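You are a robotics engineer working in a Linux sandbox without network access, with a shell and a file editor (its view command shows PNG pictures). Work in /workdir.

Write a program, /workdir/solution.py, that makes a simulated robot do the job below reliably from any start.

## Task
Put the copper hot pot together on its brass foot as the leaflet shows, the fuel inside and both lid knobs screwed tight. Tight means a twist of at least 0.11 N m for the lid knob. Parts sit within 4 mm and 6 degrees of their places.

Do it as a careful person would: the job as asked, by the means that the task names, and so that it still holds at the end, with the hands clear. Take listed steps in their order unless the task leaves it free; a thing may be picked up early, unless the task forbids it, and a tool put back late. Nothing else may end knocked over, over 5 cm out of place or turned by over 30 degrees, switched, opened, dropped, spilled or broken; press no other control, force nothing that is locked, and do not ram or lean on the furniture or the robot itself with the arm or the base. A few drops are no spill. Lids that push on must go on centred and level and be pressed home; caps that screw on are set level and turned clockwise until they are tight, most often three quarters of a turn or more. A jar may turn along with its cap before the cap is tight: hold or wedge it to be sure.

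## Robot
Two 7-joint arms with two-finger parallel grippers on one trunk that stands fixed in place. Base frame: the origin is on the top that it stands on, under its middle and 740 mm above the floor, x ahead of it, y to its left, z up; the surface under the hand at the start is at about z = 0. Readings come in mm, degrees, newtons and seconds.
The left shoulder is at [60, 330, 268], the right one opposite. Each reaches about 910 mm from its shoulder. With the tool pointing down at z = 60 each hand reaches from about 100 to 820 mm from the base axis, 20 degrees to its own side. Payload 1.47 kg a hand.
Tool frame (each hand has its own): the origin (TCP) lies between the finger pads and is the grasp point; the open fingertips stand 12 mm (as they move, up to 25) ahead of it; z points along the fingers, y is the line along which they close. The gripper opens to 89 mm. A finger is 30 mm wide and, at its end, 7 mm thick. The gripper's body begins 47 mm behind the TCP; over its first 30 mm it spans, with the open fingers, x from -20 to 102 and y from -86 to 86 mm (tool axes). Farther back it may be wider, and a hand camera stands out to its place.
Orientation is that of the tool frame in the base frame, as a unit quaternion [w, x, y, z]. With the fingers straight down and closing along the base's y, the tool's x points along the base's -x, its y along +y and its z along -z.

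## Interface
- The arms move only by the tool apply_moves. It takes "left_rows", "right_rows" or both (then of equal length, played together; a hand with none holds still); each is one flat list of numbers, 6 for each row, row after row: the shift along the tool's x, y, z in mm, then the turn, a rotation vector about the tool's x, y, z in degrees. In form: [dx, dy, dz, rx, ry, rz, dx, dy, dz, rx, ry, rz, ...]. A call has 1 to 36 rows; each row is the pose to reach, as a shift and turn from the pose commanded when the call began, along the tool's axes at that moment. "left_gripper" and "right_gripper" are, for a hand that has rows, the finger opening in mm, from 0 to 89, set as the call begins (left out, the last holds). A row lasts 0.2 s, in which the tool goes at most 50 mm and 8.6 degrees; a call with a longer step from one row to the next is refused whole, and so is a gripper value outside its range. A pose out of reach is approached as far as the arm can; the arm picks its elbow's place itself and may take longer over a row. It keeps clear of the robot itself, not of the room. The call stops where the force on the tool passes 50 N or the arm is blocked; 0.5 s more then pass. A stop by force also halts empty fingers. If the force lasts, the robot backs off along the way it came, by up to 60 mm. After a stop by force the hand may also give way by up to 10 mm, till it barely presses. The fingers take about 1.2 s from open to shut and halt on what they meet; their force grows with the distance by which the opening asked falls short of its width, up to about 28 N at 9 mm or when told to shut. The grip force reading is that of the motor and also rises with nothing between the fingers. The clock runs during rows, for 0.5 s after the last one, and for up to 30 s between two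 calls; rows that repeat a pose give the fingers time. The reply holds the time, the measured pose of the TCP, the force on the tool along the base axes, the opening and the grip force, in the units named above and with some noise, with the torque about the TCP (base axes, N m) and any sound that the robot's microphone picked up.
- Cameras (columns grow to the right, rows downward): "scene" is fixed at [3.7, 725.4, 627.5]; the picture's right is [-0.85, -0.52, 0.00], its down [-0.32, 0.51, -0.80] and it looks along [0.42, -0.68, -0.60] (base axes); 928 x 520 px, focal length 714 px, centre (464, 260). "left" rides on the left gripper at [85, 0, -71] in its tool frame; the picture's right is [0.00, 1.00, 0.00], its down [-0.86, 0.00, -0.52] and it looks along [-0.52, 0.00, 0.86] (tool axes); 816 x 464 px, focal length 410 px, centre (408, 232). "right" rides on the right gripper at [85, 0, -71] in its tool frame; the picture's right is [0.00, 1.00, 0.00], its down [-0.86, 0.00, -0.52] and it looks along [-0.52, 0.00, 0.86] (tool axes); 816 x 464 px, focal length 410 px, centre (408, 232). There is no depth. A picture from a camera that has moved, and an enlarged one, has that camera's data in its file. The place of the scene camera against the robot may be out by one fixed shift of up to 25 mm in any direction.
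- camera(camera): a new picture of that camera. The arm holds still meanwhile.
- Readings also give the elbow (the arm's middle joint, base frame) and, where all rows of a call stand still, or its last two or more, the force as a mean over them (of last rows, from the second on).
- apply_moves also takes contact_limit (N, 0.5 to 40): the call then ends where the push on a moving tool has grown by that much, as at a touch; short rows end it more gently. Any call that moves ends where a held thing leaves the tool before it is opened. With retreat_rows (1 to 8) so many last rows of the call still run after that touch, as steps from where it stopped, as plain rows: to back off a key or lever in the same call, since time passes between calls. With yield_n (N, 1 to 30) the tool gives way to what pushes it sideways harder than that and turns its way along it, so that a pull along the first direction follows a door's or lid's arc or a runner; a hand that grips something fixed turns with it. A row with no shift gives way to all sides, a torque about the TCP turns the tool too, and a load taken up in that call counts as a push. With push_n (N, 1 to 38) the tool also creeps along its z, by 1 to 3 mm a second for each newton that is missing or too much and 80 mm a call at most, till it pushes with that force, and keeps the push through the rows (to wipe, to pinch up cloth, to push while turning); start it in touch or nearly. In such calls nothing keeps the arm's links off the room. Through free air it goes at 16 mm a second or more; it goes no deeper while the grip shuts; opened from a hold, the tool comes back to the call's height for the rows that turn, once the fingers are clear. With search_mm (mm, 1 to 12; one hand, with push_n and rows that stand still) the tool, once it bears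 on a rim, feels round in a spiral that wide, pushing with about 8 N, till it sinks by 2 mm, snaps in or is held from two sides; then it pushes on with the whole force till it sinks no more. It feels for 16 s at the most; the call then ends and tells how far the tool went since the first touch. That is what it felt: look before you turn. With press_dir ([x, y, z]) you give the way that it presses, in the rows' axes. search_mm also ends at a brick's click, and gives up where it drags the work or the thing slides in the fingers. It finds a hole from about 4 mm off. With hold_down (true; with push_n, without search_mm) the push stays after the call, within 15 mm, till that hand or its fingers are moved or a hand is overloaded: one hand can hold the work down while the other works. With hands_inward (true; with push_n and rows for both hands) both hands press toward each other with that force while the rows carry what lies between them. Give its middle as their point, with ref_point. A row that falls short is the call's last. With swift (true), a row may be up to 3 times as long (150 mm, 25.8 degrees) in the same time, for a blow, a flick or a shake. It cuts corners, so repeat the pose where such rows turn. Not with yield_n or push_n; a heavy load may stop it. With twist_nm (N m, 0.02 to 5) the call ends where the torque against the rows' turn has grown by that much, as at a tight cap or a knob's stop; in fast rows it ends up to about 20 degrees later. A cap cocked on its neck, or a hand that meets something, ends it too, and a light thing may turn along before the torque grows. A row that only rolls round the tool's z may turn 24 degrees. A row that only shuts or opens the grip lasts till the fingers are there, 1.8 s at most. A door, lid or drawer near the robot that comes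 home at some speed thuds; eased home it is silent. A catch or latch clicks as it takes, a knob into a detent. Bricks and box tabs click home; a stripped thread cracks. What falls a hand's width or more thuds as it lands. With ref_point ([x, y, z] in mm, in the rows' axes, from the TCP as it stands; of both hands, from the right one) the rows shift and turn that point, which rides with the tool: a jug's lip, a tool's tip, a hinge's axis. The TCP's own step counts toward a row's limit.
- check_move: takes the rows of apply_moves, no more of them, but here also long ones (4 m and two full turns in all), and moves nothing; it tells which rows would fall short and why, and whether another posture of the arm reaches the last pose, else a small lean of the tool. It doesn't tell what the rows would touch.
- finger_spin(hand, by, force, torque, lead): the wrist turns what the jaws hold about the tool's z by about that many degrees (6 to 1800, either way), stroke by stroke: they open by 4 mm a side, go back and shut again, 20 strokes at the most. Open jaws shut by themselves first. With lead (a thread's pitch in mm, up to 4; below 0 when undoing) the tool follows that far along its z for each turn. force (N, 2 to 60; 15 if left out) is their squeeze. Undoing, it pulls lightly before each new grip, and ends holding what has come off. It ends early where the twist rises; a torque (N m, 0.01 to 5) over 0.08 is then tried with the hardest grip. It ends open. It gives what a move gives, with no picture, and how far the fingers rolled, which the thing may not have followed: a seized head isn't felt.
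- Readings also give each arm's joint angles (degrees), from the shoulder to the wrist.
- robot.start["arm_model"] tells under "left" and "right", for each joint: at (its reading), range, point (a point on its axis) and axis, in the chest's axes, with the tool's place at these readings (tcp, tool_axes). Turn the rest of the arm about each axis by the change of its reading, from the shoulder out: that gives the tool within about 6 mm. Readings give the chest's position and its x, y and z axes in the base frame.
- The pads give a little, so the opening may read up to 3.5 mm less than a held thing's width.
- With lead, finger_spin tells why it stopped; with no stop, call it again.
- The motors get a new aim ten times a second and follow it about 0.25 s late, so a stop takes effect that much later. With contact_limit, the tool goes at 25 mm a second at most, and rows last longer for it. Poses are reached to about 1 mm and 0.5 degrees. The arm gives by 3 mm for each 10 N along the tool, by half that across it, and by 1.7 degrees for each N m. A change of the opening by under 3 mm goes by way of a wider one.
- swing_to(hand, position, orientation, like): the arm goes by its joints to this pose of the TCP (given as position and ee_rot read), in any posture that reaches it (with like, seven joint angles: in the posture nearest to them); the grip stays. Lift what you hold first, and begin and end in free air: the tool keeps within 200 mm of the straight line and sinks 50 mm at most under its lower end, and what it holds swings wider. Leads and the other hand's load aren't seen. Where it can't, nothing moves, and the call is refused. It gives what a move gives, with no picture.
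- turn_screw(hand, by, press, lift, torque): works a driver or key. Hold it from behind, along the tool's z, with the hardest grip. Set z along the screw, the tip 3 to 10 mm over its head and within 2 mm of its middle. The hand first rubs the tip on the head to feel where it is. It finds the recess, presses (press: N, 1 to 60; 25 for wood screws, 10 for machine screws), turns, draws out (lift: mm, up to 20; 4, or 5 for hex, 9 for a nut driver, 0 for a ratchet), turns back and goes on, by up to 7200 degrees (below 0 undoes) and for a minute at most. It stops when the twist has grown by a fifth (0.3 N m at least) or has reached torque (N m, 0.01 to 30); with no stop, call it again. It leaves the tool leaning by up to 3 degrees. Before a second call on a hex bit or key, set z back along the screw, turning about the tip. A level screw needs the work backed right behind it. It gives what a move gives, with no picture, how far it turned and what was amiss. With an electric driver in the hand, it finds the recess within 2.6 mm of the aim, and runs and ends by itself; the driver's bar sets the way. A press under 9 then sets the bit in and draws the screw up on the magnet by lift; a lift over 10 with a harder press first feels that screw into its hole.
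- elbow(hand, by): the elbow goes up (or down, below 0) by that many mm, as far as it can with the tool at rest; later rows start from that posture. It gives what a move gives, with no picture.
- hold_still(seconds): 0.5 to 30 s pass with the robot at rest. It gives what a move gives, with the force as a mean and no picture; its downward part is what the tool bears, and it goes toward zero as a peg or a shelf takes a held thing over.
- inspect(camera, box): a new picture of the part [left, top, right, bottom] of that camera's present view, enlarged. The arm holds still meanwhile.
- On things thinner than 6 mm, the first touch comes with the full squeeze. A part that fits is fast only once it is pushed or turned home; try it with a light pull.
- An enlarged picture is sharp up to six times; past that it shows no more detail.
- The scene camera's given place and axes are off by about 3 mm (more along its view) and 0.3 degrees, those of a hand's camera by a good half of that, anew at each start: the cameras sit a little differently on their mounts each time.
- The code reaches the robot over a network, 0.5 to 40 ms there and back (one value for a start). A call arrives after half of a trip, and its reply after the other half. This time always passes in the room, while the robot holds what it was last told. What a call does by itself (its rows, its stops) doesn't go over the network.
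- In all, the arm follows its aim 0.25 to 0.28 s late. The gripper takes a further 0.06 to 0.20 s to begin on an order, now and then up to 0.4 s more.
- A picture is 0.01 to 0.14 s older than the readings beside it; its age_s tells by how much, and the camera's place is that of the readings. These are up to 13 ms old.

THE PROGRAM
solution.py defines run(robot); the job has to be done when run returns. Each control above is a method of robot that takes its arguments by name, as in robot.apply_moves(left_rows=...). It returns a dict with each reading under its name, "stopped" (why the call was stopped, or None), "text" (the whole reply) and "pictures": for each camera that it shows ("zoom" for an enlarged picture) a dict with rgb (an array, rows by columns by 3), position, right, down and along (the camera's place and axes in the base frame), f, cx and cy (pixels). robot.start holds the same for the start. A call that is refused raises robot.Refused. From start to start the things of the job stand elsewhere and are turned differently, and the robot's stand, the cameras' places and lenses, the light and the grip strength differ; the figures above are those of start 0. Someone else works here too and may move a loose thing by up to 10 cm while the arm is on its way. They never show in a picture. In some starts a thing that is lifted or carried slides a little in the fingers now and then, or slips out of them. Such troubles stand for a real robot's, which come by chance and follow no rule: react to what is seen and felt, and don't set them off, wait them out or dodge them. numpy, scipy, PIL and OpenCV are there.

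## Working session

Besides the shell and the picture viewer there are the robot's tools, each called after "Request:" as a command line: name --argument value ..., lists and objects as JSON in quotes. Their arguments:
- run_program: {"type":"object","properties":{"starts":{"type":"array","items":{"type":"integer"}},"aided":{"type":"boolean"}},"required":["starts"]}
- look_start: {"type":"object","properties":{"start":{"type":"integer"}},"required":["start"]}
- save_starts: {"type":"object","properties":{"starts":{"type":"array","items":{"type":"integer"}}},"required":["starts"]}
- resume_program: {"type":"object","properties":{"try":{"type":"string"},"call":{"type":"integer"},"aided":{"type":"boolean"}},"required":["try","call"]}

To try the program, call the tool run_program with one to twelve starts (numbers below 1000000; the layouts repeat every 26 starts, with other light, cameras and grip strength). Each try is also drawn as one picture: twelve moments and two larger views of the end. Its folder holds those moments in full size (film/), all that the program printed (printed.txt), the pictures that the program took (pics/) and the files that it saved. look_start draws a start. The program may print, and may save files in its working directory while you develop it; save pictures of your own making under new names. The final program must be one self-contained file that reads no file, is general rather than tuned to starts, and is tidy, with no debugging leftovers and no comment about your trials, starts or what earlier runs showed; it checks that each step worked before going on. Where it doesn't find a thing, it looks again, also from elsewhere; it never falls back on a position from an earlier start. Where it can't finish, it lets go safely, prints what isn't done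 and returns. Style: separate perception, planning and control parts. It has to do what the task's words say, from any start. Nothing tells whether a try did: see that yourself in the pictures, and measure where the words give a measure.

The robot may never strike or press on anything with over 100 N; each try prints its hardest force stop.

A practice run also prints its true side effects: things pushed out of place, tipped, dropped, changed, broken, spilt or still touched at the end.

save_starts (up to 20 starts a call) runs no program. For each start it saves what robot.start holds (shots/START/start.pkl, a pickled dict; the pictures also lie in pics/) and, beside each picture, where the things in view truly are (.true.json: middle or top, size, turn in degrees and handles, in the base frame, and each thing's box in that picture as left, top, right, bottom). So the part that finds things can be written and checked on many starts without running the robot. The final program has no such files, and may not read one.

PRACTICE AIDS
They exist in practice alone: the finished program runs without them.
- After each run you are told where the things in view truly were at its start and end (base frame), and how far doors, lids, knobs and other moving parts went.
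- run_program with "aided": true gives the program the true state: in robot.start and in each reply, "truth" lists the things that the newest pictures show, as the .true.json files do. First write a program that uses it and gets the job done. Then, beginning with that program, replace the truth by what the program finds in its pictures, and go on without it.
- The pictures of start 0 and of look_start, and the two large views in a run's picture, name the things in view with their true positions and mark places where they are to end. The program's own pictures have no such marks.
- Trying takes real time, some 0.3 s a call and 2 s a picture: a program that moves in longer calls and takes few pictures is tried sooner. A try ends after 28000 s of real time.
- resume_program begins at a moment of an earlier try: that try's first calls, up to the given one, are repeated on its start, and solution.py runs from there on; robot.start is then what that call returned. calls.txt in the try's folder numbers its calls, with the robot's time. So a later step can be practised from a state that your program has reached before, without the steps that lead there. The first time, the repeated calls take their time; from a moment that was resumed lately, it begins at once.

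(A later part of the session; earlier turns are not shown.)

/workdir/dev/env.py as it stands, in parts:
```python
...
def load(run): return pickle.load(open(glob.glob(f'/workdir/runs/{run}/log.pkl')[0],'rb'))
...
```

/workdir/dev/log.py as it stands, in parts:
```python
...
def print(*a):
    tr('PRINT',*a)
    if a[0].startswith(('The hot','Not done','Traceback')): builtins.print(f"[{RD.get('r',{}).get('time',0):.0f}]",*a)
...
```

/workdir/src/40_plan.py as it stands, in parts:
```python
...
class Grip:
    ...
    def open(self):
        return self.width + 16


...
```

```bash
cd /workdir && cat src/70_job.py; cat dev/log.py dev/drop.py; cat ev.sh tv.sh
```

```text
# ======================================================================================
# Control: the job
# ======================================================================================

TIGHT = 0.17                # the twist that a knob is given; 0.11 is asked
THREAD = 900.0              # a knob runs freely for at least this many degrees
ATTEMPTS = 9                # at one step


class Assembly(Worker):
    def __init__(self, robot):
        super().__init__(robot)
        self.disturbed = False      # whether the pot may have been knocked since it was last checked

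    # ---- fetching a part -------------------------------------------------------------

    def plan(self, step, body, yaw_known):
        if step.shape is KNOB:
            return self.first_in_reach(body, self.planner.knob_transfers(step, body))
        wanted_yaw = None
        if yaw_known:
            wanted_yaw = self.scene.part(BOWL).pose.yaw if step.shape is LID else self.planner.best_stud_line()
        return self.first_in_reach(body, self.planner.transfers(step, body, wanted_yaw))

    def locate(self, shape):
        """The part to fit next: one that has gone astray, else the one farthest from the pot."""
        foot = self.scene.part(FOOT).pose.p
        known = [body for body in self.scene.loose if body.shape is shape]
        known.sort(key=lambda body: (body.on_its_feet, -level_distance(body.pose.p, foot)))
        if known and not known[0].on_its_feet:
            self.lose(known[0])
        return known[0] if known and self.lost is None else self.search(shape)

    def fetch(self, step):
        """The step's part and how to take it; without a transfer if it is on its seat already."""
        for _ in range(8):
            body = self.locate(step.shape)
            if body.on_its_feet:
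                if self.disturbed:
                    self.audit()
                transfer, planned_for = self.plan(step, body, False), body.pose.p
                arm = transfer.arm if transfer else self.planner.best_arm(body.pose.p)
                self.calibrate(arm)
                if not self.examine(arm, body, transfer and transfer.yaw):
                    print(f"The {step.shape.name} is not where it was.")
                    self.lose(body)
                    continue
                if step.shape in (BOWL, LID):
                    self.measure_yaw(arm, body)
                if step.shape in (BOWL, LID) or level_distance(planned_for, body.pose.p) > 12:
                    transfer = self.plan(step, body, step.shape in (BOWL, LID))
                if transfer:
                    self.calibrate(transfer.arm)
                    return body, transfer
            elif self.scene.is_seated(step, body) and (step.shape is KNOB or self.sits(step, body)):
                return body, None
            self.rescue(body)
        raise Setback(f"the {step.shape.name} cannot be taken")

    # ---- seating a part --------------------------------------------------------------

    def remeasure(self, view, body, load):
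        """Correct the place of a part of the pot, if enough of it is in sight."""
        fit = fit_standing(view, body.shape, body.pose, [load.body, *self.scene.near(body)], search=3, slack=(2, 2, 0, 0, 0, 0))
        if fit.points >= 40 and fit.support >= SEEN:
            body.pose = fit.pose
        elif fit.points >= 100 and fit.support < 0.3:
            raise Setback(f"the {body.shape.name} is not where it was")

    def seat(self, step, yaw):
        """Lower the part in the hand onto its base till it bears there."""
        load, base = self.load, self.scene.part(step.base)
        arm = load.arm
        top = max(body.top for body in self.scene.built)
        target = upright(self.scene.seats(step)[0].p, yaw)
        above = (top + 18 - target.p[2]) * UP
        self.travel(arm, load.tool_for(target.shifted(above)))
        for _ in range(3):
            view = arm.look_at(Body(load.shape, load.body.pose.shifted(-10 * UP)), 25)
            self.measure_load(load, view)
            self.remeasure(view, base, load)
            target = upright(self.scene.seats(step)[0].p, yaw)
            goal = load.tool_for(target)
            arm.line(goal.shifted(above))
            if step.shape is TABLET:        # the fingers do not fit into the cup
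                fingertips = goal(hand_points(GRIPS[TABLET].width))[:, 2].min()
                arm.lower(goal.shifted(max(top + 1.5 - fingertips, 0) * UP))
                home = load.body.pose.p[2] < top - 2
            else:
                arm.lower(goal.shifted(-3.5 * UP))
                home = abs(load.body.pose.p[2] - target.p[2]) < 2.2
            if not load.is_held:
                raise Setback(f"the {step.shape.name} has slipped out of the fingers")
            if home:
                return
            print(f"The {step.shape.name} stopped {load.body.pose.p[2] - target.p[2]:.1f} mm over its seat.")
            arm.line(goal.shifted(above), step=10)
        raise Setback(f"the {step.shape.name} does not go home")

    def sits(self, step, body):
        """Look at a part on the pot; True if it sits as it should."""
        arm = self.planner.best_arm(body.pose.p)
        self.calibrate(arm)
        view, near = self.go_and_see(arm, body, tool_yaw(arm.aim)), self.scene.near(body)
        seat = upright(self.scene.seat(step, body.pose.p).p, body.pose.yaw)
        fit = fit_standing(view, body.shape, seat, near, search=6, slack=(5, 5, 1.5, 2, 2, 0))
        if fit.support < SEEN or not self.scene.is_seated(step, Body(body.shape, fit.pose)):
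            return False
        level = upright([*fit.pose.p[:2], seat.p[2]], body.pose.yaw)
        body.pose = fit_standing(view, body.shape, level, near, search=1.5, slack=(2, 2, 0, 0, 0, 0)).pose
        if step.shape in (BOWL, LID):
            self.measure_yaw(arm, body, view)
        return step.shape is not LID or abs(wrap(body.pose.yaw - self.scene.part(BOWL).pose.yaw, 180)) < 3

    def centre_tablet(self, step, tablet):
        """Slide a tablet that has dropped to one side of its cup to the middle, under the fingertips."""
        for _ in range(2):
            shift = (self.scene.seats(step)[0].p - tablet.pose.p) * (1, 1, 0)
            if np.linalg.norm(shift) < 2.8:
                return
            arm = self.planner.best_arm(tablet.pose.p)
            touch = Pose(tablet.pose.p + (TABLET.height + fingertip_reach(0)) * UP, tool_down(tool_yaw(arm.aim)))
            self.travel(arm, touch.shifted(20 * UP))
            arm.set_fingers(0)
            if arm.lower(touch.shifted(-3 * UP), gentle=8):
                arm.follow(line_path(arm.aim, arm.aim.shifted(shift), 0.7), push_n=3)
            arm.rise(25)
            if not self.sits(step, tablet):
                raise Setback("the fuel tablet does not sit right")

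    def audit(self):
        """Measure the pot again after a mishap, and take off what has left its seat."""
        built = self.scene.built
        foot, arm = built[0], self.planner.best_arm(built[0].pose.p)
        self.calibrate(arm)
        self.go_to_view(arm, [viewpoint(foot.pose.p + 40 * heading(yaw), 250 + built[-1].top, yaw) for yaw in YAWS])
        view = arm.look(foot.pose.p, 170)
        for search in (8, 30, 110):
            fit = fit_standing(view, FOOT, foot.pose, self.scene.near(foot), search, slack=(5, 5, 0, 0, 0, 0))
            if fit.support >= SEEN and fit.points >= 40:
                shift = fit.pose.p - foot.pose.p
                for body in built if np.linalg.norm(shift) > 1.5 else ():
                    body.pose = body.pose.shifted(shift)
                break
        else:
            if len(built) == 1:
                built.clear()
                raise Setback("the brass foot is not where it was")
        if built[-1].shape is KNOB:
            self.knob_is_home(arm, built[-1])
        elif len(built) > 1 and not self.sits(STEPS[len(built) - 2], built[-1]):
            self.scene.loose.append(built.pop())
            raise Setback(f"the {self.scene.loose[-1].shape.name} has left its seat")
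        self.disturbed = False

    # ---- the knobs -------------------------------------------------------------------

    def start_knob(self, step, transfer, yaw):
        """Push the knob in the hand over its stud, down to where the thread begins."""
        load, lid = self.load, self.scene.part(LID)
        arm = load.arm

        def over_stud(height):
            stud = self.scene.seat(step, transfer.target).p
            return load.tool_for(upright(stud + (STUD_TIP - step.seat + height) * UP, yaw))

        def depth():
            return lid.pose.p[2] + STUD_TIP - load.body.pose.p[2]

        self.travel(arm, over_stud(13))
        for _ in range(4):
            self.remeasure(arm.look(), lid, load)
            view = arm.look(load.body.pose.p, 32)
            self.measure_load(load, view)
            stud = fit_yaw(view, lid, STUD, [load.body], search=4)
            if stud.support >= 0.5:
                lid.pose = stud.pose
            if load.body.pose.tilt > 8:
                raise Setback("the knob sits askew in the fingers")
            arm.settle(over_stud(2), load.held.p, 0.4)
            arm.follow([arm.aim] * 12, push_n=6)
            if depth() < 5.5 and load.is_held:
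                arm.follow([arm.aim] * 5, push_n=6, search_mm=2)
            if not load.is_held:
                raise Setback("the knob has slipped out of the fingers")
            if 5.5 < depth() < 11:
                return
            print(f"The knob went only {depth():.1f} mm over its stud.")
            arm.line(over_stud(13), step=8)
        raise Setback("the knob does not go over its stud")

    def screw_knob(self, load, transfer):
        """Turn the knob clockwise, stroke by stroke, till it is tight."""
        arm, place = load.arm, load.body.pose.p
        first, sweep = transfer.final_yaw, transfer.stroke

        def turning(by, step):
            count = int(np.ceil(abs(by) / step))
            return [arm.aim.turned(turn(-by * share * UP), place) for share in np.arange(1, count + 1) / count]

        def left_to_turn():
            return wrap(tool_yaw(arm.tool) - first + sweep)

        for turned in np.arange(0, 2 * THREAD, sweep):
            stopped = arm.follow(turning(sweep, 7.5 if turned + sweep < THREAD else 3), push_n=2, twist_nm=0.07)
            while stopped and load.is_held and left_to_turn() > -3:
                twist = arm.twist()
                if twist >= TIGHT:
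                    arm.follow(turning(-3.3, 1))        # the twist has pushed the lid off centre
                    return
                arm.follow(turning(np.clip((TIGHT + 0.02 - twist) / 0.015, 2, 5), 2.5))
            arm.set_fingers(GRIPS[KNOB].width + 8)
            regrip = grasp_pose(KNOB, upright(place - 1.5 * UP), first)
            arm.move(line_path(arm.aim, regrip, turn_step=16), swift=True)
            arm.set_fingers(0)
            if not load.is_held:
                raise Setback("the knob is gone from its stud")
        raise Setback("the knob does not come tight")

    def knob_is_home(self, arm, knob):
        """Look at a knob that was screwed on, and at how the lid has moved with it."""
        view, lid = self.go_and_see(arm, knob, tool_yaw(arm.aim)), self.scene.part(LID)
        fit = fit_standing(arm.look(), LID, lid.pose, self.scene.near(lid), search=6, slack=(5, 5, 0, 0, 0, 0))
        if fit.support >= SEEN:
            lid.pose = fit.pose
        fit = fit_standing(view, KNOB, knob.pose, self.scene.near(knob), search=8, slack=(5, 5, 1.5, 2, 2, 0))
        if fit.support < SEEN:
            return False
        lid.pose = upright(lid.pose.p, lid.pose.yaw + wrap(azimuth(fit.pose.p - lid.pose.p) - lid.pose.yaw, 180))
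        for other in self.scene.knobs():
            other.pose = self.scene.seat(KNOB_STEP, other.pose.p)
        knob.pose = upright(fit.pose.p)
        return self.scene.is_seated(KNOB_STEP, Body(KNOB, fit.pose)) and fit.pose.p[2] < lid.pose.p[2] + KNOB_STEP.seat + 1

    def fit_knob(self, step, knob, transfer):
        if transfer:
            yaw = knob.pose.yaw + transfer.final_yaw - transfer.yaw
            self.pick(knob, transfer)
            self.start_knob(step, transfer, yaw)
            load, self.load = self.load, None       # from here on it stays on its stud
            knob = load.body
            self.scene.loose.append(knob)
        else:
            seat = self.scene.seat(step, knob.pose.p)
            knob.pose = upright(knob.pose.p)
            transfer = self.first_in_reach(knob, cheapest_first(
                stroke for arm in self.arms for stroke in self.planner.strokes(arm, seat)))
            if not transfer:
                raise Setback("the knob on its stud is out of reach")
            self.calibrate(transfer.arm)
            load = self.grip(knob, transfer)
        self.screw_knob(load, transfer)
        self.let_go(load)
        if not self.knob_is_home(load.arm, knob):
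            raise Setback("the knob is not down on the lid")
        return knob

    def centre_lid(self):
        """Tightening pushes the lid about on its rim: take it by the collar and set it straight."""
        lid, knobs = self.scene.part(LID), self.scene.knobs()
        foot, handles = self.scene.part(FOOT).pose.p, self.scene.part(BOWL).pose.yaw
        for _ in range(3):
            twist = wrap(handles - lid.pose.yaw, 180)
            if level_distance(lid.pose.p, foot) < 2.3 and abs(twist) < 2.5:
                return
            transfer = self.first_in_reach(lid, self.planner.lid_grips())
            if not transfer:
                break
            arm = transfer.arm
            self.calibrate(arm)
            load = self.grip(lid, transfer)
            centred = upright([*foot[:2], lid.pose.p[2]], lid.pose.yaw + twist)
            arm.move(line_path(arm.aim, load.tool_for(centred), 1.0, 1.0))
            self.let_go(load)
            for body in (*knobs, lid):
                body.pose = centred @ lid.pose.inverse() @ body.pose
            self.knob_is_home(arm, min(knobs, key=lambda knob: level_distance(knob.pose.p, arm.tool(CAMERA_MOUNT.p))))
        print(f"The lid stays {level_distance(lid.pose.p, foot):.1f} mm off the foot's axis.")

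    # ---- the steps -------------------------------------------------------------------

    def find_foot(self):
        feet = [body for body in self.scene.loose if body.shape is FOOT]
        foot = feet[0] if feet else self.search(FOOT)
        arm = self.planner.best_arm(foot.pose.p, *[body.pose.p for body in self.scene.loose if body.shape is CUP])
        self.calibrate(arm)
        found = self.examine(arm, foot)
        self.forget(foot)
        if not found:
            raise Setback("the brass foot is not where it was")
        foot.pose = upright([*foot.pose.p[:2], 0])
        self.scene.built.append(foot)

    def fit(self, step):
        body, transfer = self.fetch(step)
        if step.shape is KNOB:
            body = self.fit_knob(step, body, transfer)
        elif transfer:
            yaw = body.pose.yaw + transfer.final_yaw - transfer.yaw
            self.pick(body, transfer)
            self.seat(step, yaw)
            body = self.release()
            if not self.sits(step, body):
                raise Setback(f"the {step.shape.name} does not sit right")
        if step.shape is TABLET:
            self.centre_tablet(step, body)
        self.forget(body)
        self.scene.built.append(body)
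        print(f"The {step.shape.name} is fitted.")

    def carry_on(self):
        """Go on from wherever the job stands."""
        built = self.scene.built
        if not self.scene.others():
            self.take_stock()
        if not built:
            self.find_foot()
        while len(built) <= len(STEPS):
            step = STEPS[len(built) - 1]
            if step.shape is DAMPER:
                self.centre_lid()
            self.fit(step)
            self.planner.unrest = 0.0

    def build(self):
        setbacks = Counter()
        while True:
            try:
                if setbacks:
                    self.free_hands()
                return self.carry_on()
            except Setback as setback:
                print(f"Setback: {setback}.")
                stage = len(self.scene.built)
                setbacks[stage] += 4 if "passed its limit" in str(setback) else 1
                if setbacks[stage] >= ATTEMPTS:
                    raise Unfinished(f"{ATTEMPTS} attempts have failed")
                self.planner.unrest = 0.1 * (setbacks[stage] - 1)
                self.disturbed = stage > 0

    def withdraw(self):
        """Put down whatever is still held and take both hands away."""
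        for _ in range(3):
            try:
                self.free_hands()
                self.use(None)
                return
            except Setback as setback:
                print(f"Setback: {setback}.")


def run(robot):
    job = Assembly(robot)
    try:
        job.build()
        print("The hot pot is together.")
    except Unfinished as reason:
        left = ", ".join(step.shape.name for step in STEPS[max(len(job.scene.built) - 1, 0):])
        print(f"Not done: {left}; {reason}.")
    job.withdraw()


# ---- dev logging ----
import pickle,sys,traceback,time as _time,builtins
np.set_printoptions(precision=1,suppress=True,linewidth=200)
LOG=[]; TR=open('trace.txt','w'); RD={}
def tr(*a):
    builtins.print(f"[{RD.get('r',{}).get('time',0):6.1f}]",*a,file=TR,flush=True)
def print(*a):
    tr('PRINT',*a)
    if a[0].startswith(('The hot','Not done','Traceback')): builtins.print(f"[{RD.get('r',{}).get('time',0):.0f}]",*a)
def caller(n=3): return '<'.join(f.name for f in traceback.extract_stack()[::-1][2:2+n])
_look=Arm.look
def look(self,*a,**k):
    v=_look(self,*a,**k); v.id=len(LOG)
    LOG.append((f"{v.id} {caller()}",cv2.imencode('.jpg',v.rgb,[1,97,cv2.IMWRITE_JPEG_SAMPLING_FACTOR,cv2.IMWRITE_JPEG_SAMPLING_FACTOR_444])[1],v.focal,v.centre,v.camera.p,v.camera.R,v.tool.p,v.tool.R,v.opening)); tr('look',LOG[-1][0]); return v
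Arm.look=look
_call=Arm.call
def call(self,control,**k):
    RD['r']=self.readings
    r=_call(self,control,**k)
    if control=='apply_moves':
        o={a:b for a,b in k.items() if 'rows' not in a}
        tr('  mv',self.name[0],len(k[self.name+'_rows'])//6,o,'->',self.tool.p,f"yaw {tool_yaw(self.tool):.0f} J7 {self.wrist:.0f} w {self.opening}",'F',self.reading('ft_force'),'Tz',self.reading('wrist_torque')[2],r['stopped'] or '',r.get('sound') or '','SHORT' if 'out of reach' in r['text'] else '',caller(4),'J',np.array(self.reading('joint angles')).astype(int))
    if control=='check_move' and 'fall short' in r['text']: tr('  check',self.name[0],r['text'].split('(')[-1][:90])
    return r
Arm.call=call
FITS=[]
def wrapfit(name):
    f=globals()[name]
    def g(view,what,*a,**k):
        t=_time.process_time(); r=f(view,what,*a,**k); sh=getattr(what,'shape',what)
        guess=what.pose if isinstance(what,Body) else a[0]
        FITS.append((name,getattr(view,'id',-1),sh.name,guess.p,guess.R,r.pose.p,r.pose.R,r.support))
        tr(' ',name,getattr(view,'id',-1),sh.name,'guess',guess.p,'->',r.pose.p,f"yaw {r.pose.yaw:.1f} tilt {r.pose.tilt:.1f} sup {r.support:.2f} n {r.points} cpu {_time.process_time()-t:.1f}"); return r
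    globals()[name]=g
for n in ('fit_standing','fit_held','fit_yaw'): wrapfit(n)
_plan=Worker.first_in_reach
def first_in_reach(self,body,options):
    r=_plan(self,body,options)
    tr('plan',body.shape.name,body.pose.p,r and (r.arm.name,f"cost {r.cost:.2f} best {options[0].cost:.2f} yaw {r.yaw:.0f} lean {r.lean} final {r.final_yaw:.0f} stroke {r.stroke}",r.target),len(options)); return r
Worker.first_in_reach=first_in_reach
FALLEN=[]; _ff=fit_fallen
def fit_fallen(views,shape,place,reach,others):
    t=_time.process_time(); r=_ff(views,shape,place,reach,others); b=Body(shape,r.pose)
    truth=[(x['centre'],x.get('tilt')) for x in RD['r'].get('truth') or [] if x['name']==shape.name]
    FALLEN.append(([v.id for v in views],shape.name,place,reach,[(o.shape.name,o.pose.p,o.pose.R) for o in others],truth,r.pose.p,r.pose.R,r.support))
    tr('FALLEN',len(FALLEN)-1,[v.id for v in views],shape.name,'at',place,f'reach {reach:.0f} ->',b.middle,f"tilt {b.pose.tilt:.0f} sup {r.support:.2f} cpu {_time.process_time()-t:.0f}",'truth',truth); return r
_rescues=Planner.rescues
def rescues(self,body):
    t=_time.process_time(); r=_rescues(self,body)
    tr('RESCUES',len(r),[(o.arm.name[0],f"{o.cost:.1f} w{o.width} lean {np.degrees(np.arccos(-o.grasp.R[2,2])):.0f} rest {righting(body.pose.axis@o.grasp.R)[1]:.1f}") for o in r[:2]],f"cpu {_time.process_time()-t:.0f}"); return r
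Planner.rescues=rescues
_sits=Assembly.sits
def sits(self,step,body):
    r=_sits(self,step,body); tr('SITS',body.shape.name,r,body.pose.p-self.scene.built[0].pose.p,f"yaw {body.pose.yaw:.1f}"); return r
Assembly.sits=sits
_kh=Assembly.knob_is_home
def knob_is_home(self,arm,knob):
    r=_kh(self,arm,knob); lid=self.scene.part(LID); tr('KNOB',r,'lid',lid.pose.p-self.scene.built[0].pose.p,f"twist {wrap(lid.pose.yaw-self.scene.part(BOWL).pose.yaw,180):.1f} r {level_distance(knob.pose.p,lid.pose.p):.1f} z {knob.pose.p[2]-lid.pose.p[2]:.1f}"); return r
Assembly.knob_is_home=knob_is_home
_tw=Arm.twist
def twist(self):
    r=_tw(self); tr(f'TWIST {r:.3f}'); return r
Arm.twist=twist
_run=run
def run(robot):
    try: _run(robot)
    except Exception: print(traceback.format_exc())
    finally: pickle.dump((LOG,FITS),open('log.pkl','wb')); pickle.dump(FALLEN,open('fallen.pkl','wb'))


# ---- dev: deliberate drops, to practise the recovery ----
DROP_P=globals().get('DROP_P',{CUP:.6,TABLET:.6,STAND:.6,BOWL:.6,CHIMNEY:.8,LID:.7,KNOB:.8,DAMPER:.9})
_travel=Worker.travel; DROPPED=set(); RNG=[]
def travel(self,arm,goal):
    if not RNG: RNG.append(np.random.default_rng(int(abs(np.array(arm.robot.start['pictures']['left']['rgb'],float).sum()))))
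    key=len(self.scene.built)
    if self.load and key not in DROPPED and caller(1) in('seat','start_knob') or self.load and key not in DROPPED and sys._getframe(1).f_code.co_name in('seat','start_knob'):
        DROPPED.add(key)
        if RNG[0].random()<DROP_P[self.load.shape]:
            path=low_route(arm.shoulder,arm.aim,goal,arm.wrist,self.scene.room,self.load.points,self.scene.others())
            first=next(i for i,p in enumerate(path) if level_distance(p.p,goal.p)<self.load.shape.radius+130)
            k=int(RNG[0].integers(max(first-1,1),max(len(path)-1,2))); start=arm.aim.p
            arm.move(path[:k]); tr('DROP',self.load.shape.name,'at',self.load.body.pose.p,f'{level_distance(arm.aim.p,goal.p):.0f} from goal')
            arm.follow([arm.aim]+path[k:k+6],self.load.width+12); arm.set_fingers(0); arm.passed=(start+arm.tool.p)/2
            raise Setback('dropped on purpose')
    return _travel(self,arm,goal)
Worker.travel=travel
#!/bin/sh
# ./ev.sh run-glob [width] : the events of runs
for r in runs/$1; do echo "== $r"; grep -h "PRINT\|FALLEN\|RESCUES\|DROP" $r/trace.txt | grep -v "is fitted\|on purpose" | sed 's/PRINT//; s/\[ */[/g; s/  */ /g; s/\.[0-9]\([] ]\)/\1/g; s/copper //; s/stopped in row/row/' | cut -c1-${2:-170}; done
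#!/bin/sh
# ./tv.sh run t0 t1
awk -F'[][]' -v a=$2 -v b=$3 '$2>=a && $2<=b' runs/$1/trace.txt | grep -v "follow<rest\|twist<" | sed 's/follow<//; s/_gripper//; s/; the commanded pose.*one//; s/<attempt.*//; s/the force on the tool changed by as much as was asked/TOUCH/; s/ cpu.*//; s/  */ /g' | cut -c1-${4:-190}
```

```bash
cd /workdir && cat src/35_fallen.py; awk -F'[][]' '$2>=1035 && $2<=1075' runs/018_start2/trace.txt | grep -v "look\|fit_" | sed 's/follow<//; s/_gripper//; s/  */ /g' | cut -c1-260 | head -40
```

```text
# ======================================================================================
# Perception: parts that have fallen, in any pose
# ======================================================================================

def outline_points(shape, eye, spacing):
    """Points and tangents of the creases and contour lines that the shape turns to an eye in its own frame."""
    corners = np.array(shape.profile, float)
    sides = np.roll(corners, -1, 0) - corners
    points, tangents = [], []
    for (radius, height), before, side in zip(corners, np.roll(sides, 1, 0), sides):
        if radius > 0 and unit(before) @ unit(side) < 0.82:
            angles = np.linspace(0, 360, int(2 * np.pi * radius / spacing) + 1, endpoint=False)
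            points.append(radius * heading(angles) + height * UP)
            tangents.append(heading(angles + 90))
        cosine = (radius + side[0] / side[1] * (eye[2] - height)) / np.hypot(*eye[:2]) if side[1] > 0 else 1
        if abs(cosine) < 1:
            count = int(np.linalg.norm(side) / spacing) + 1
            for outward in heading(azimuth(eye) + np.degrees(np.arccos(cosine)) * np.array([1, -1])):
                along = side[0] * outward + side[1] * UP
                points.append(radius * outward + height * UP + (np.arange(count)[:, None] + 0.5) / count * along)
                tangents.append(np.tile(unit(along), (count, 1)))
    return np.concatenate(points), np.concatenate(tangents)


def visible_outline(view, body, spacing, others=None):
    """The part of the outline that the body itself does not hide, nor the others if they are given."""
    points, tangents = outline_points(body.shape, body.pose.inverse()(view.camera.p), spacing)
    points, tangents = body.pose(points), tangents @ body.pose.R.T
    seen = ~hidden_by_body(points, view.camera.p, body) if others is None else view.sees(points, [body, *others])
    return points[seen], tangents[seen]


def new_edges(view, bodies):
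    """The picture's edges, less those that the known bodies account for."""
    known = np.zeros_like(view.directions)
    for body in bodies:
        points, tangents = visible_outline(view, body, 0.7, [other for other in bodies if other is not body])
        width = int(1.2 * view.scale(body.middle)) + 2
        for pixel, direction in zip(view.project(points).astype(int), doubled(view.normals(points, tangents))):
            cv2.circle(known, pixel.tolist(), width, direction.tolist(), -1)
    return view.directions * ((view.directions * known).sum(2, keepdims=True) <= 0.5 * np.linalg.norm(view.directions, axis=2, keepdims=True))


class Evidence:
    """Several views of a place, and how well a part's outline lies on their new edges."""

    def __init__(self, views, shape, others):
        self.views, self.shape, self.others = views, shape, others
        self.edges = [new_edges(view, others) for view in views]
        self.fields = []

    def blur(self, place, length):
        self.fields = [cv2.GaussianBlur(edges, (0, 0), max(length * view.scale(place), 0.5))
                       for view, edges in zip(self.views, self.edges)]

    def scores(self, body, shifts, turns=None, others=None):
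        """The score of the body after each of the shifts and turns about its middle."""
        total = np.zeros(len(shifts))
        for view, field in zip(self.views, self.fields):
            points, tangents = visible_outline(view, body, self.shape.size / 5, others)
            wanted = doubled(view.normals(points, tangents))
            offsets = points - body.middle if turns is None else (points - body.middle) @ turns.transpose(0, 2, 1)
            pixels = view.project(offsets.astype(np.float32) + (body.middle + shifts[:, None]).astype(np.float32))
            total += np.einsum("spk,pk->s", sample(field, pixels), wanted) / (len(points) + 15)
        return total / len(self.views)

    def support(self, body):
        hits, count = 0, 0
        for view in self.views:
            points, tangents = visible_outline(view, body, self.shape.size / 15, self.others)
            if len(points):
                reach = max(0.7 * view.scale(body.middle), 1.0)
                hits += view.nearest_edges(view.project(points), view.normals(points, tangents), reach)[1].sum()
                count += len(points)
        return Fit(body.pose, hits / (count + 20), count)


def sphere(count):
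    """Unit vectors spread evenly over all directions."""
    heights = np.linspace(1, -1, count)
    return np.sqrt(1 - heights ** 2)[:, None] * heading(137.508 * np.arange(count)) + heights[:, None] * UP


def lying_at(shape, middle, axis):
    axes = turn_between(UP, unit(axis + [1e-6, 0, 0]) * (-1 if shape.reversible and axis[2] < 0 else 1))
    return Body(shape, Pose(middle - shape.height / 2 * axes[:, 2], axes))


def fit_fallen(views, shape, place, reach, others):
    """Locate a part that rests in any pose within reach of the place, from several views."""
    evidence = Evidence(views, shape, others)
    step = shape.size / 6
    top = max([0] + [body.top for body in others]) + shape.size
    middles = [*place[:2], 0] + grid(span(reach, step), span(reach, step), np.arange(shape.height / 2, top, 1.5 * step))
    middles = middles[(np.linalg.norm((middles - place)[:, :2], axis=1) < reach) & (clearance(middles, others) < shape.size)]
    for view in views:
        mat = cv2.blur(view.mat, (int(shape.size * view.scale(place)) + 1,) * 2)
        middles = middles[sample(mat, view.project(middles)) < 0.9]
    if not len(middles):
        return Fit(upright(place), 0.0, 0)
    evidence.blur(place, 0.5 * step)
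    found = []
    for axis in sphere(140):
        body = lying_at(shape, middles.mean(0), axis)
        gaps = clearance(middles[:, None] + body.pose(shape.skin[::3]) - body.middle, ()).min(1)
        chosen = middles[gaps > -step]
        if len(chosen):
            scores = evidence.scores(body, chosen - body.middle)
            found += [(scores[index], lying_at(shape, chosen[index], axis)) for index in np.argsort(-scores)[:2]]
    random = np.random.default_rng(0)
    for keep, spread in ((60, 0.6), (30, 0.4), (15, 0.25), (8, 0.15), (5, 0.08), (4, 0.04), (4, 0.02)):
        evidence.blur(place, 0.6 * spread * step)
        bodies = [body for _, body in sorted(found, key=lambda entry: -entry[0])[:keep]]
        found = []
        for body in bodies:
            for _ in range(2):
                changes = random.normal(0, spread * step, (300, 6)) * np.linspace(0, 1, 300)[:, None] ** 0.5
                turns = turn(np.degrees(1.5 * changes[:, 3:] / shape.size))
                scores = evidence.scores(body, changes[:, :3], turns, others)
                best = scores.argmax()
                body = lying_at(shape, body.middle + changes[best, :3], turns[best] @ body.pose.axis)
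            found.append((scores[best], body))
    score, body = max(found, key=lambda entry: entry[0])
    fit = evidence.support(body); fit.score = score; fit.middles = len(middles)
    return fit

[1036.5] mv r 21 {'right': 89.0} -> [400.6 272.6 108.8] yaw 188 J7 84 w 88.9 F [0.1, 0.3, 0.5] Tz 0.02 move<travel<travel J [ 57 41 13 85 -56 48 -84]
[1038.6] mv r 1 {'right': 58.0} -> [400.8 271.3 108.5] yaw 188 J7 84 w 57.8 F [-0.3, -0.4, -0.1] Tz 0.0 set_fingers<rescue<fetch J [ 57 41 13 85 -56 48 -84]
[1043.0] mv r 19 {'contact_limit': 5} -> [452.2 278.5 34.6] yaw 188 J7 84 w 57.8 F [-0.4, 0.0, 0.9] Tz 0.01 rescue<fetch<fit J [ 56 54 10 76 -59 43 -84]
[1044.8] mv r 1 {'right': 0.0} -> [452.2 278.5 34.6] yaw 188 J7 84 w 45.6 F [-0.1, 0.2, 0.1] Tz 0.04 set_fingers<rescue<fetch J [ 56 54 10 76 -59 43 -84]
[1049.0] mv r 18 {} -> [451.9 277.9 210.2] yaw 188 J7 99 w 45.6 F [-0.3, 0.3, -0.8] Tz 0.0 move<line<rescue J [ 53 39 16 73 -49 56 -98]
[1053.1] mv r 16 {} -> [358.9 95.7 44.4] yaw 150 J7 122 w 45.6 F [0.0, -0.1, -1.5] Tz -0.02 move<travel<travel J [ 0 50 44 102 15 58 -121]
[1056.0] mv r 16 {'contact_limit': 4} -> [360. 95.2 28.9] yaw 150 J7 122 w 45.6 F [0.1, -0.2, 1.2] Tz -0.02 stopped in row 12 (right hand): the force on the tool changed by as much as was asked; the commanded pose now lies on the row's line, as far along as th
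[1057.2] mv r 1 {'right': 59.6} -> [359.9 95.2 28.8] yaw 150 J7 122 w 59.4 F [0.8, -0.4, -0.2] Tz -0.01 set_fingers<let_go<release J [ 1 52 43 101 14 57 -122]
[1058.5] mv r 4 {} -> [358.6 94.4 74.5] yaw 150 J7 120 w 59.4 F [-0.6, 0.9, 0.7] Tz 0.01 move<line<rise J [ 0 46 46 103 16 61 -120]
[1065.5] mv r 35 {'right': 89.0} -> [264.7 328.2 239.8] yaw -12 J7 -86 w 88.7 F [0.4, -0.7, 0.2] Tz 0.0 SHORT move<travel<travel J [74 61 0 20 -4 97 85]
[1065.5] PRINT Setback: the arm fell short.
[1066.3] mv r 4 {} -> [264.4 327.4 243.1] yaw -12 J7 -86 w 88.7 F [0.1, 0.0, -0.1] Tz -0.07 SHORT free_hands<build<run J [74 61 0 19 -4 98 85]
[1070.7] mv r 33 {'right': 89.0} -> [224.9 341. 251. ] yaw 113 J7 36 w 88.7 F [-0.5, 0.6, 0.8] Tz 0.02 SHORT move<travel<travel J [ 74 56 6 27 -4 93 -36]
[1070.7] PRINT Setback: the arm fell short.
[1071.5] mv r 4 {} -> [224.9 339.5 257.5] yaw 113 J7 36 w 88.7 F [-0.5, 0.5, -0.7] Tz -0.02 SHORT free_hands<build<run J [ 74 60 5 19 -3 98 -36]
[1073.5] mv r 26 {'right': 89.0} -> [227.4 338.7 258.5] yaw 77 J7 1 w 88.7 F [0.0, -0.6, -0.1] Tz -0.01 SHORT move<travel<travel J [75 58 0 23 0 96 -1]
[1073.5] PRINT Setback: the arm fell short.
[1074.2] mv r 4 {} -> [226.8 337.5 260.9] yaw 77 J7 1 w 88.7 F [-0.7, 0.4, 0.3] Tz 0.0 SHORT free_hands<build<run J [75 57 0 24 0 96 -1]
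```

```bash
cd /workdir && awk -F'[][]' '$2>=415 && $2<=450' runs/018_start4/trace.txt | grep -v "look\|fit_" | sed 's/follow<//; s/_gripper//; s/  */ /g' | cut -c1-260 | head -30; python3 -c "
import pickle
s=pickle.load(open('shots/0/start.pkl','rb'))
print(s['arm_model']['right'])"
```

```text
[ 424.0] mv r 20 {'right': 89.0} -> [411.7 131.7 120.1] yaw 23 J7 -28 w 88.7 F [-0.5, 0.1, 0.0] Tz 0.01 move<travel<travel J [41 42 11 72 1 82 28]
[ 425.4] mv r 1 {'right': 56.4} -> [411.9 132.2 120.3] yaw 23 J7 -28 w 56.0 F [0.1, -0.8, 0.1] Tz 0.02 set_fingers<rescue<fetch J [41 43 11 72 1 82 28]
[ 429.5] mv r 18 {'contact_limit': 5} -> [384.4 120.3 34.8] yaw 23 J7 -28 w 56.0 F [0.5, 1.3, -0.4] Tz 0.04 rescue<fetch<fit J [41 43 11 85 1 68 28]
[ 431.4] mv r 1 {'right': 0.0} -> [384.3 120. 34.9] yaw 23 J7 -28 w 48.1 F [0.2, -0.9, 0.1] Tz 0.0 set_fingers<rescue<fetch J [41 43 11 85 0 68 28]
[ 432.3] mv r 2 {} -> [385.1 119.2 50.6] yaw 23 J7 -28 w 48.1 F [0.3, -0.4, -0.3] Tz -0.01 move<line<rescue J [41 42 12 85 1 69 28]
[ 432.3] check r row 3: the arm would meet the robot's body; short by 30.0 mm and 7.0 degrees; no clear pos
[ 432.3] check r row 5: the arm would meet the robot's body; short by 32.0 mm and 0.0 degrees; no clear pos
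[ 432.3] check r row 3: the arm would meet the robot's body; short by 24.0 mm and 5.0 degrees; no clear pos
[ 436.4] mv r 14 {} -> [ 71.8 180.9 66.4] yaw 90 J7 -38 w 48.6 F [0.4, -0.4, -0.9] Tz -0.01 move<travel<travel J [130 39 -49 147 -25 -52 37]
[ 439.2] mv r 15 {'contact_limit': 4} -> [ 70.9 182.9 49.8] yaw 90 J7 -38 w 48.6 F [0.7, -0.5, -0.9] Tz 0.01 stopped in row 11 (right hand): the force on the tool changed by as much as was asked; the commanded pose now lies on the row's line, as far along as t
[ 440.4] mv r 1 {'right': 62.6} -> [ 70.9 182.9 49.7] yaw 90 J7 -38 w 62.2 F [0.1, 0.2, -0.3] Tz -0.01 set_fingers<let_go<release J [128 43 -46 146 -22 -55 37]
[ 442.1] mv r 6 {} -> [ 72.1 182.8 119.1] yaw 90 J7 -34 w 62.2 F [0.8, 0.0, 0.4] Tz -0.02 move<line<rise J [135 25 -56 150 -29 -43 34]
[ 443.5] mv r 20 {'right': 89.0} -> [ 97.8 183.1 166.8] yaw 84 J7 -22 w 88.8 F [1.3, -0.1, -0.2] Tz 0.01 SHORT move<travel<travel J [152 7 -71 150 -20 -20 22]
[ 443.5] PRINT Setback: the arm fell short.
[ 444.2] mv r 4 {} -> [ 97.6 183.4 168. ] yaw 84 J7 -22 w 88.8 F [-0.2, 0.4, -0.4] Tz -0.01 SHORT free_hands<build<run J [153 7 -72 150 -19 -20 21]
[ 444.2] check r row 1: the arm would meet the other arm; short by 91.0 mm and 24.0 degrees; another postur
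[ 444.2] check r row 1: the arm would meet the other arm; short by 82.0 mm and 24.0 degrees; another postur
[ 444.2] check r row 1: the arm would meet the other arm; short by 92.0 mm and 24.0 degrees; another postur
[ 444.2] check r row 1: the arm would meet the other arm; short by 108.0 mm and 25.0 degrees; another postu
[ 444.2] check r row 1: the arm would meet the other arm; short by 101.0 mm and 28.0 degrees; another postu
[ 444.2] check r row 1: the arm would meet the other arm; short by 76.0 mm and 23.0 degrees; no clear postu
[ 444.2] check r row 1: the arm would meet the other arm; short by 82.0 mm and 20.0 degrees; another postur
[ 444.2] check r row 1: the arm would meet the other arm; short by 88.0 mm and 27.0 degrees; another postur
[ 445.1] mv r 4 {} -> [ 97.7 183.4 167.9] yaw 84 J7 -22 w 88.8 F [0.2, -0.4, 0.5] Tz 0.02 SHORT free_hands<build<run J [153 7 -72 150 -19 -20 21]
[ 445.1] check r row 1: the arm would meet the other arm; short by 92.0 mm and 24.0 degrees; another postur
[ 445.1] check r row 1: the arm would meet the other arm; short by 82.0 mm and 20.0 degrees; another postur
[ 445.1] check r row 1: the arm would meet the other arm; short by 92.0 mm and 24.0 degrees; another postur
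[ 445.1] check r row 1: the arm would meet the other arm; short by 88.0 mm and 27.0 degrees; another postur
[ 445.1] check r row 1: the arm would meet the other arm; short by 101.0 mm and 28.0 degrees; another postu
[ 445.1] check r row 1: the arm would meet the other arm; short by 61.0 mm and 25.0 degrees; no clear postu
{'at': [22.06, -2.96, 2.62, 117.4, 0.15, 65.55, -155.4], 'range': [[-175.0, 175.0], [-116.0, 118.0], [-175.0, 175.0], [-3.0, 181.0], [-175.0, 175.0], [-95.0, 178.0], [-175.0, 175.0]], 'point': [[60.0, -330.0, 0.0], [60.0, -330.0, 0.0], [46.0, -335.7, 292.6], [93.6, -313.8, 295.3], [406.2, -170.4, 224.1], [406.2, -170.4, 224.1], [475.3, -138.8, 127.1]], 'axis': [[0.0, 0.0, 1.0], [-0.3755, 0.9268, 0.0], [-0.0478, -0.0194, 0.9987], [-0.4174, 0.9087, -0.0024], [0.8276, 0.3791, -0.4139], [-0.4164, 0.9092, 0.0], [0.0, 0.0, -1.0]], 'slides': [False, False, False, False, False, False, False], 'tcp': [475.3, -138.8, -22.7], 'tool_axes': [[-1.0, -0.0001, 0.0], [-0.0001, 1.0, 0.0], [0.0, 0.0, -1.0]]}
```

```bash
cd /workdir && grep -n "plan brass damper" runs/018_start2/trace.txt | cut -c1-200 | head -5; ./ev.sh 018_start9 | head -20; ./tv.sh 018_start9 385 412 230 | grep -v "look" | head -20
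```

```text
867:[ 960.3] plan brass damper [306. 120.   0.] ('left', 'cost 0.07 best 0.07 yaw -75 lean 0.0 final -15 stroke 0.0', array([220.6, 371.8, 180.4])) 5760
== runs/018_start9
[105] DROP vented stand at [384 439 16] 165 from goal
[160] DROP bowl at [313 358 79] 105 from goal
[180] FALLEN 0 [32, 33, 34] bowl at [309 385 37] reach 64 -> [309 382 39] tilt 3 sup 0.78 cpu 8 truth [([309.0, 383.0, 40], 4)]
[196] The bowl is not where it was.
[209] FALLEN 1 [39, 40, 41] bowl at [309. 382 37] reach 64 -> [309 383 39] tilt 3 sup 0.74 cpu 8 truth [([309.0, 383.0, 40], 4)]
[219] The bowl is not where it was.
[232] FALLEN 2 [44, 45, 46] bowl at [309. 384 37] reach 64 -> [309 382 39] tilt 4 sup 0.75 cpu 8 truth [([309.0, 383.0, 40], 4)]
[242] The bowl is not where it was.
[255] FALLEN 3 [49, 50, 51] bowl at [311. 383. 37] reach 64 -> [309 382 39] tilt 3 sup 0.74 cpu 7 truth [([309.0, 383.0, 40], 4)]
[264] The bowl is not where it was.
[277] FALLEN 4 [54, 55, 56] bowl at [308. 384 37] reach 64 -> [309 383. 39] tilt 3 sup 0.76 cpu 8 truth [([309.0, 383.0, 40], 4)]
[288] The bowl is not where it was.
[300] FALLEN 5 [59, 60, 61] bowl at [311. 383. 37] reach 64 -> [309 382 39] tilt 3 sup 0.73 cpu 8 truth [([309.0, 383.0, 40], 4)]
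[310] The bowl is not where it was.
[323] FALLEN 6 [64, 65, 66] bowl at [308. 384 37] reach 64 -> [309 382 39] tilt 3 sup 0.76 cpu 8 truth [([309.0, 383.0, 40], 4)]
[334] The bowl is not where it was.
[348] FALLEN 7 [69, 70, 71] bowl at [311. 383. 37] reach 64 -> [309 382 39] tilt 3 sup 0.75 cpu 8 truth [([309.0, 383.0, 40], 4)]
[358] The bowl is not where it was.
[358] Setback: the bowl cannot be taken.
[ 392.6] mv l 23 {'left': 89.0} -> [308. 391.9 173.8] yaw 254 J7 -102 w 88.9 F [0.3, 1.3, 0.4] Tz -0.02 move<travel<travel J [ 17 -49 -33 160 -22 64 -101]
[ 393.9] mv l 1 {'left': 53.0} -> [308. 391.8 173.8] yaw 254 J7 -102 w 52.8 F [0.4, -0.2, 0.4] Tz 0.02 set_fingers<rescue<fetch J [ 17 -49 -33 160 -22 64 -101]
[ 398.0] mv l 18 {'contact_limit': 5} -> [308. 385.7 84.4] yaw 254 J7 -102 w 52.8 F [0.0, -0.3, 0.0] Tz 0.02 rescue<fetch<fit J [ 18 -35 -41 169 -27 42 -102]
[ 399.8] mv l 1 {'left': 0.0} -> [308.2 385.8 84.6] yaw 254 J7 -102 w 47.3 F [0.3, -0.2, -0.3] Tz -0.01 set_fingers<rescue<fetch J [ 18 -35 -41 169 -27 42 -102]
[ 401.3] mv l 1 {'left': 53.0} -> [308.2 385.8 84.6] yaw 254 J7 -102 w 53.5 F [0.5, -0.3, 0.2] Tz -0.02 set_fingers<rescue<fetch J [ 18 -35 -41 169 -27 42 -102]
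[ 403.2] mv l 7 {} -> [307.5 393.2 175.8] yaw 254 J7 -102 w 53.5 F [-0.3, 0.1, -1.1] Tz 0.0 move<line<rescue J [ 17 -49 -33 160 -22 65 -102]
[ 403.2] PRINT Setback: the fingers did not get round the copper bowl.
[ 404.5] mv l 4 {} -> [307.6 392.7 235.1] yaw 254 J7 -102 w 53.5 F [-0.1, 0.0, -0.1] Tz 0.0 free_hands<build<run J [ 18 -52 -28 152 -18 75 -101]
[ 407.1] mv l 7 {'left': 89.0} -> [253.2 325. 245.1] yaw 225 J7 -113 w 88.4 F [0.5, -0.9, 0.2] Tz -0.03 move<travel<travel J [ 28 -64 -17 157 -16 86 -113]
[ 407.8] fit_standing 77 copper bowl guess [310. 382.4 0. ] -> [309.8 385.7 -0.4] yaw 0.0 tilt 0.0 sup 0.48 n 398
[ 411.3] mv l 13 {'left': 89.0} -> [351.3 311.7 244. ] yaw -60 J7 -52 w 88.4 F [0.1, -0.7, -0.3] Tz -0.02 move<travel<travel J [ 11 -36 -6 146 -4 70 -52]
```

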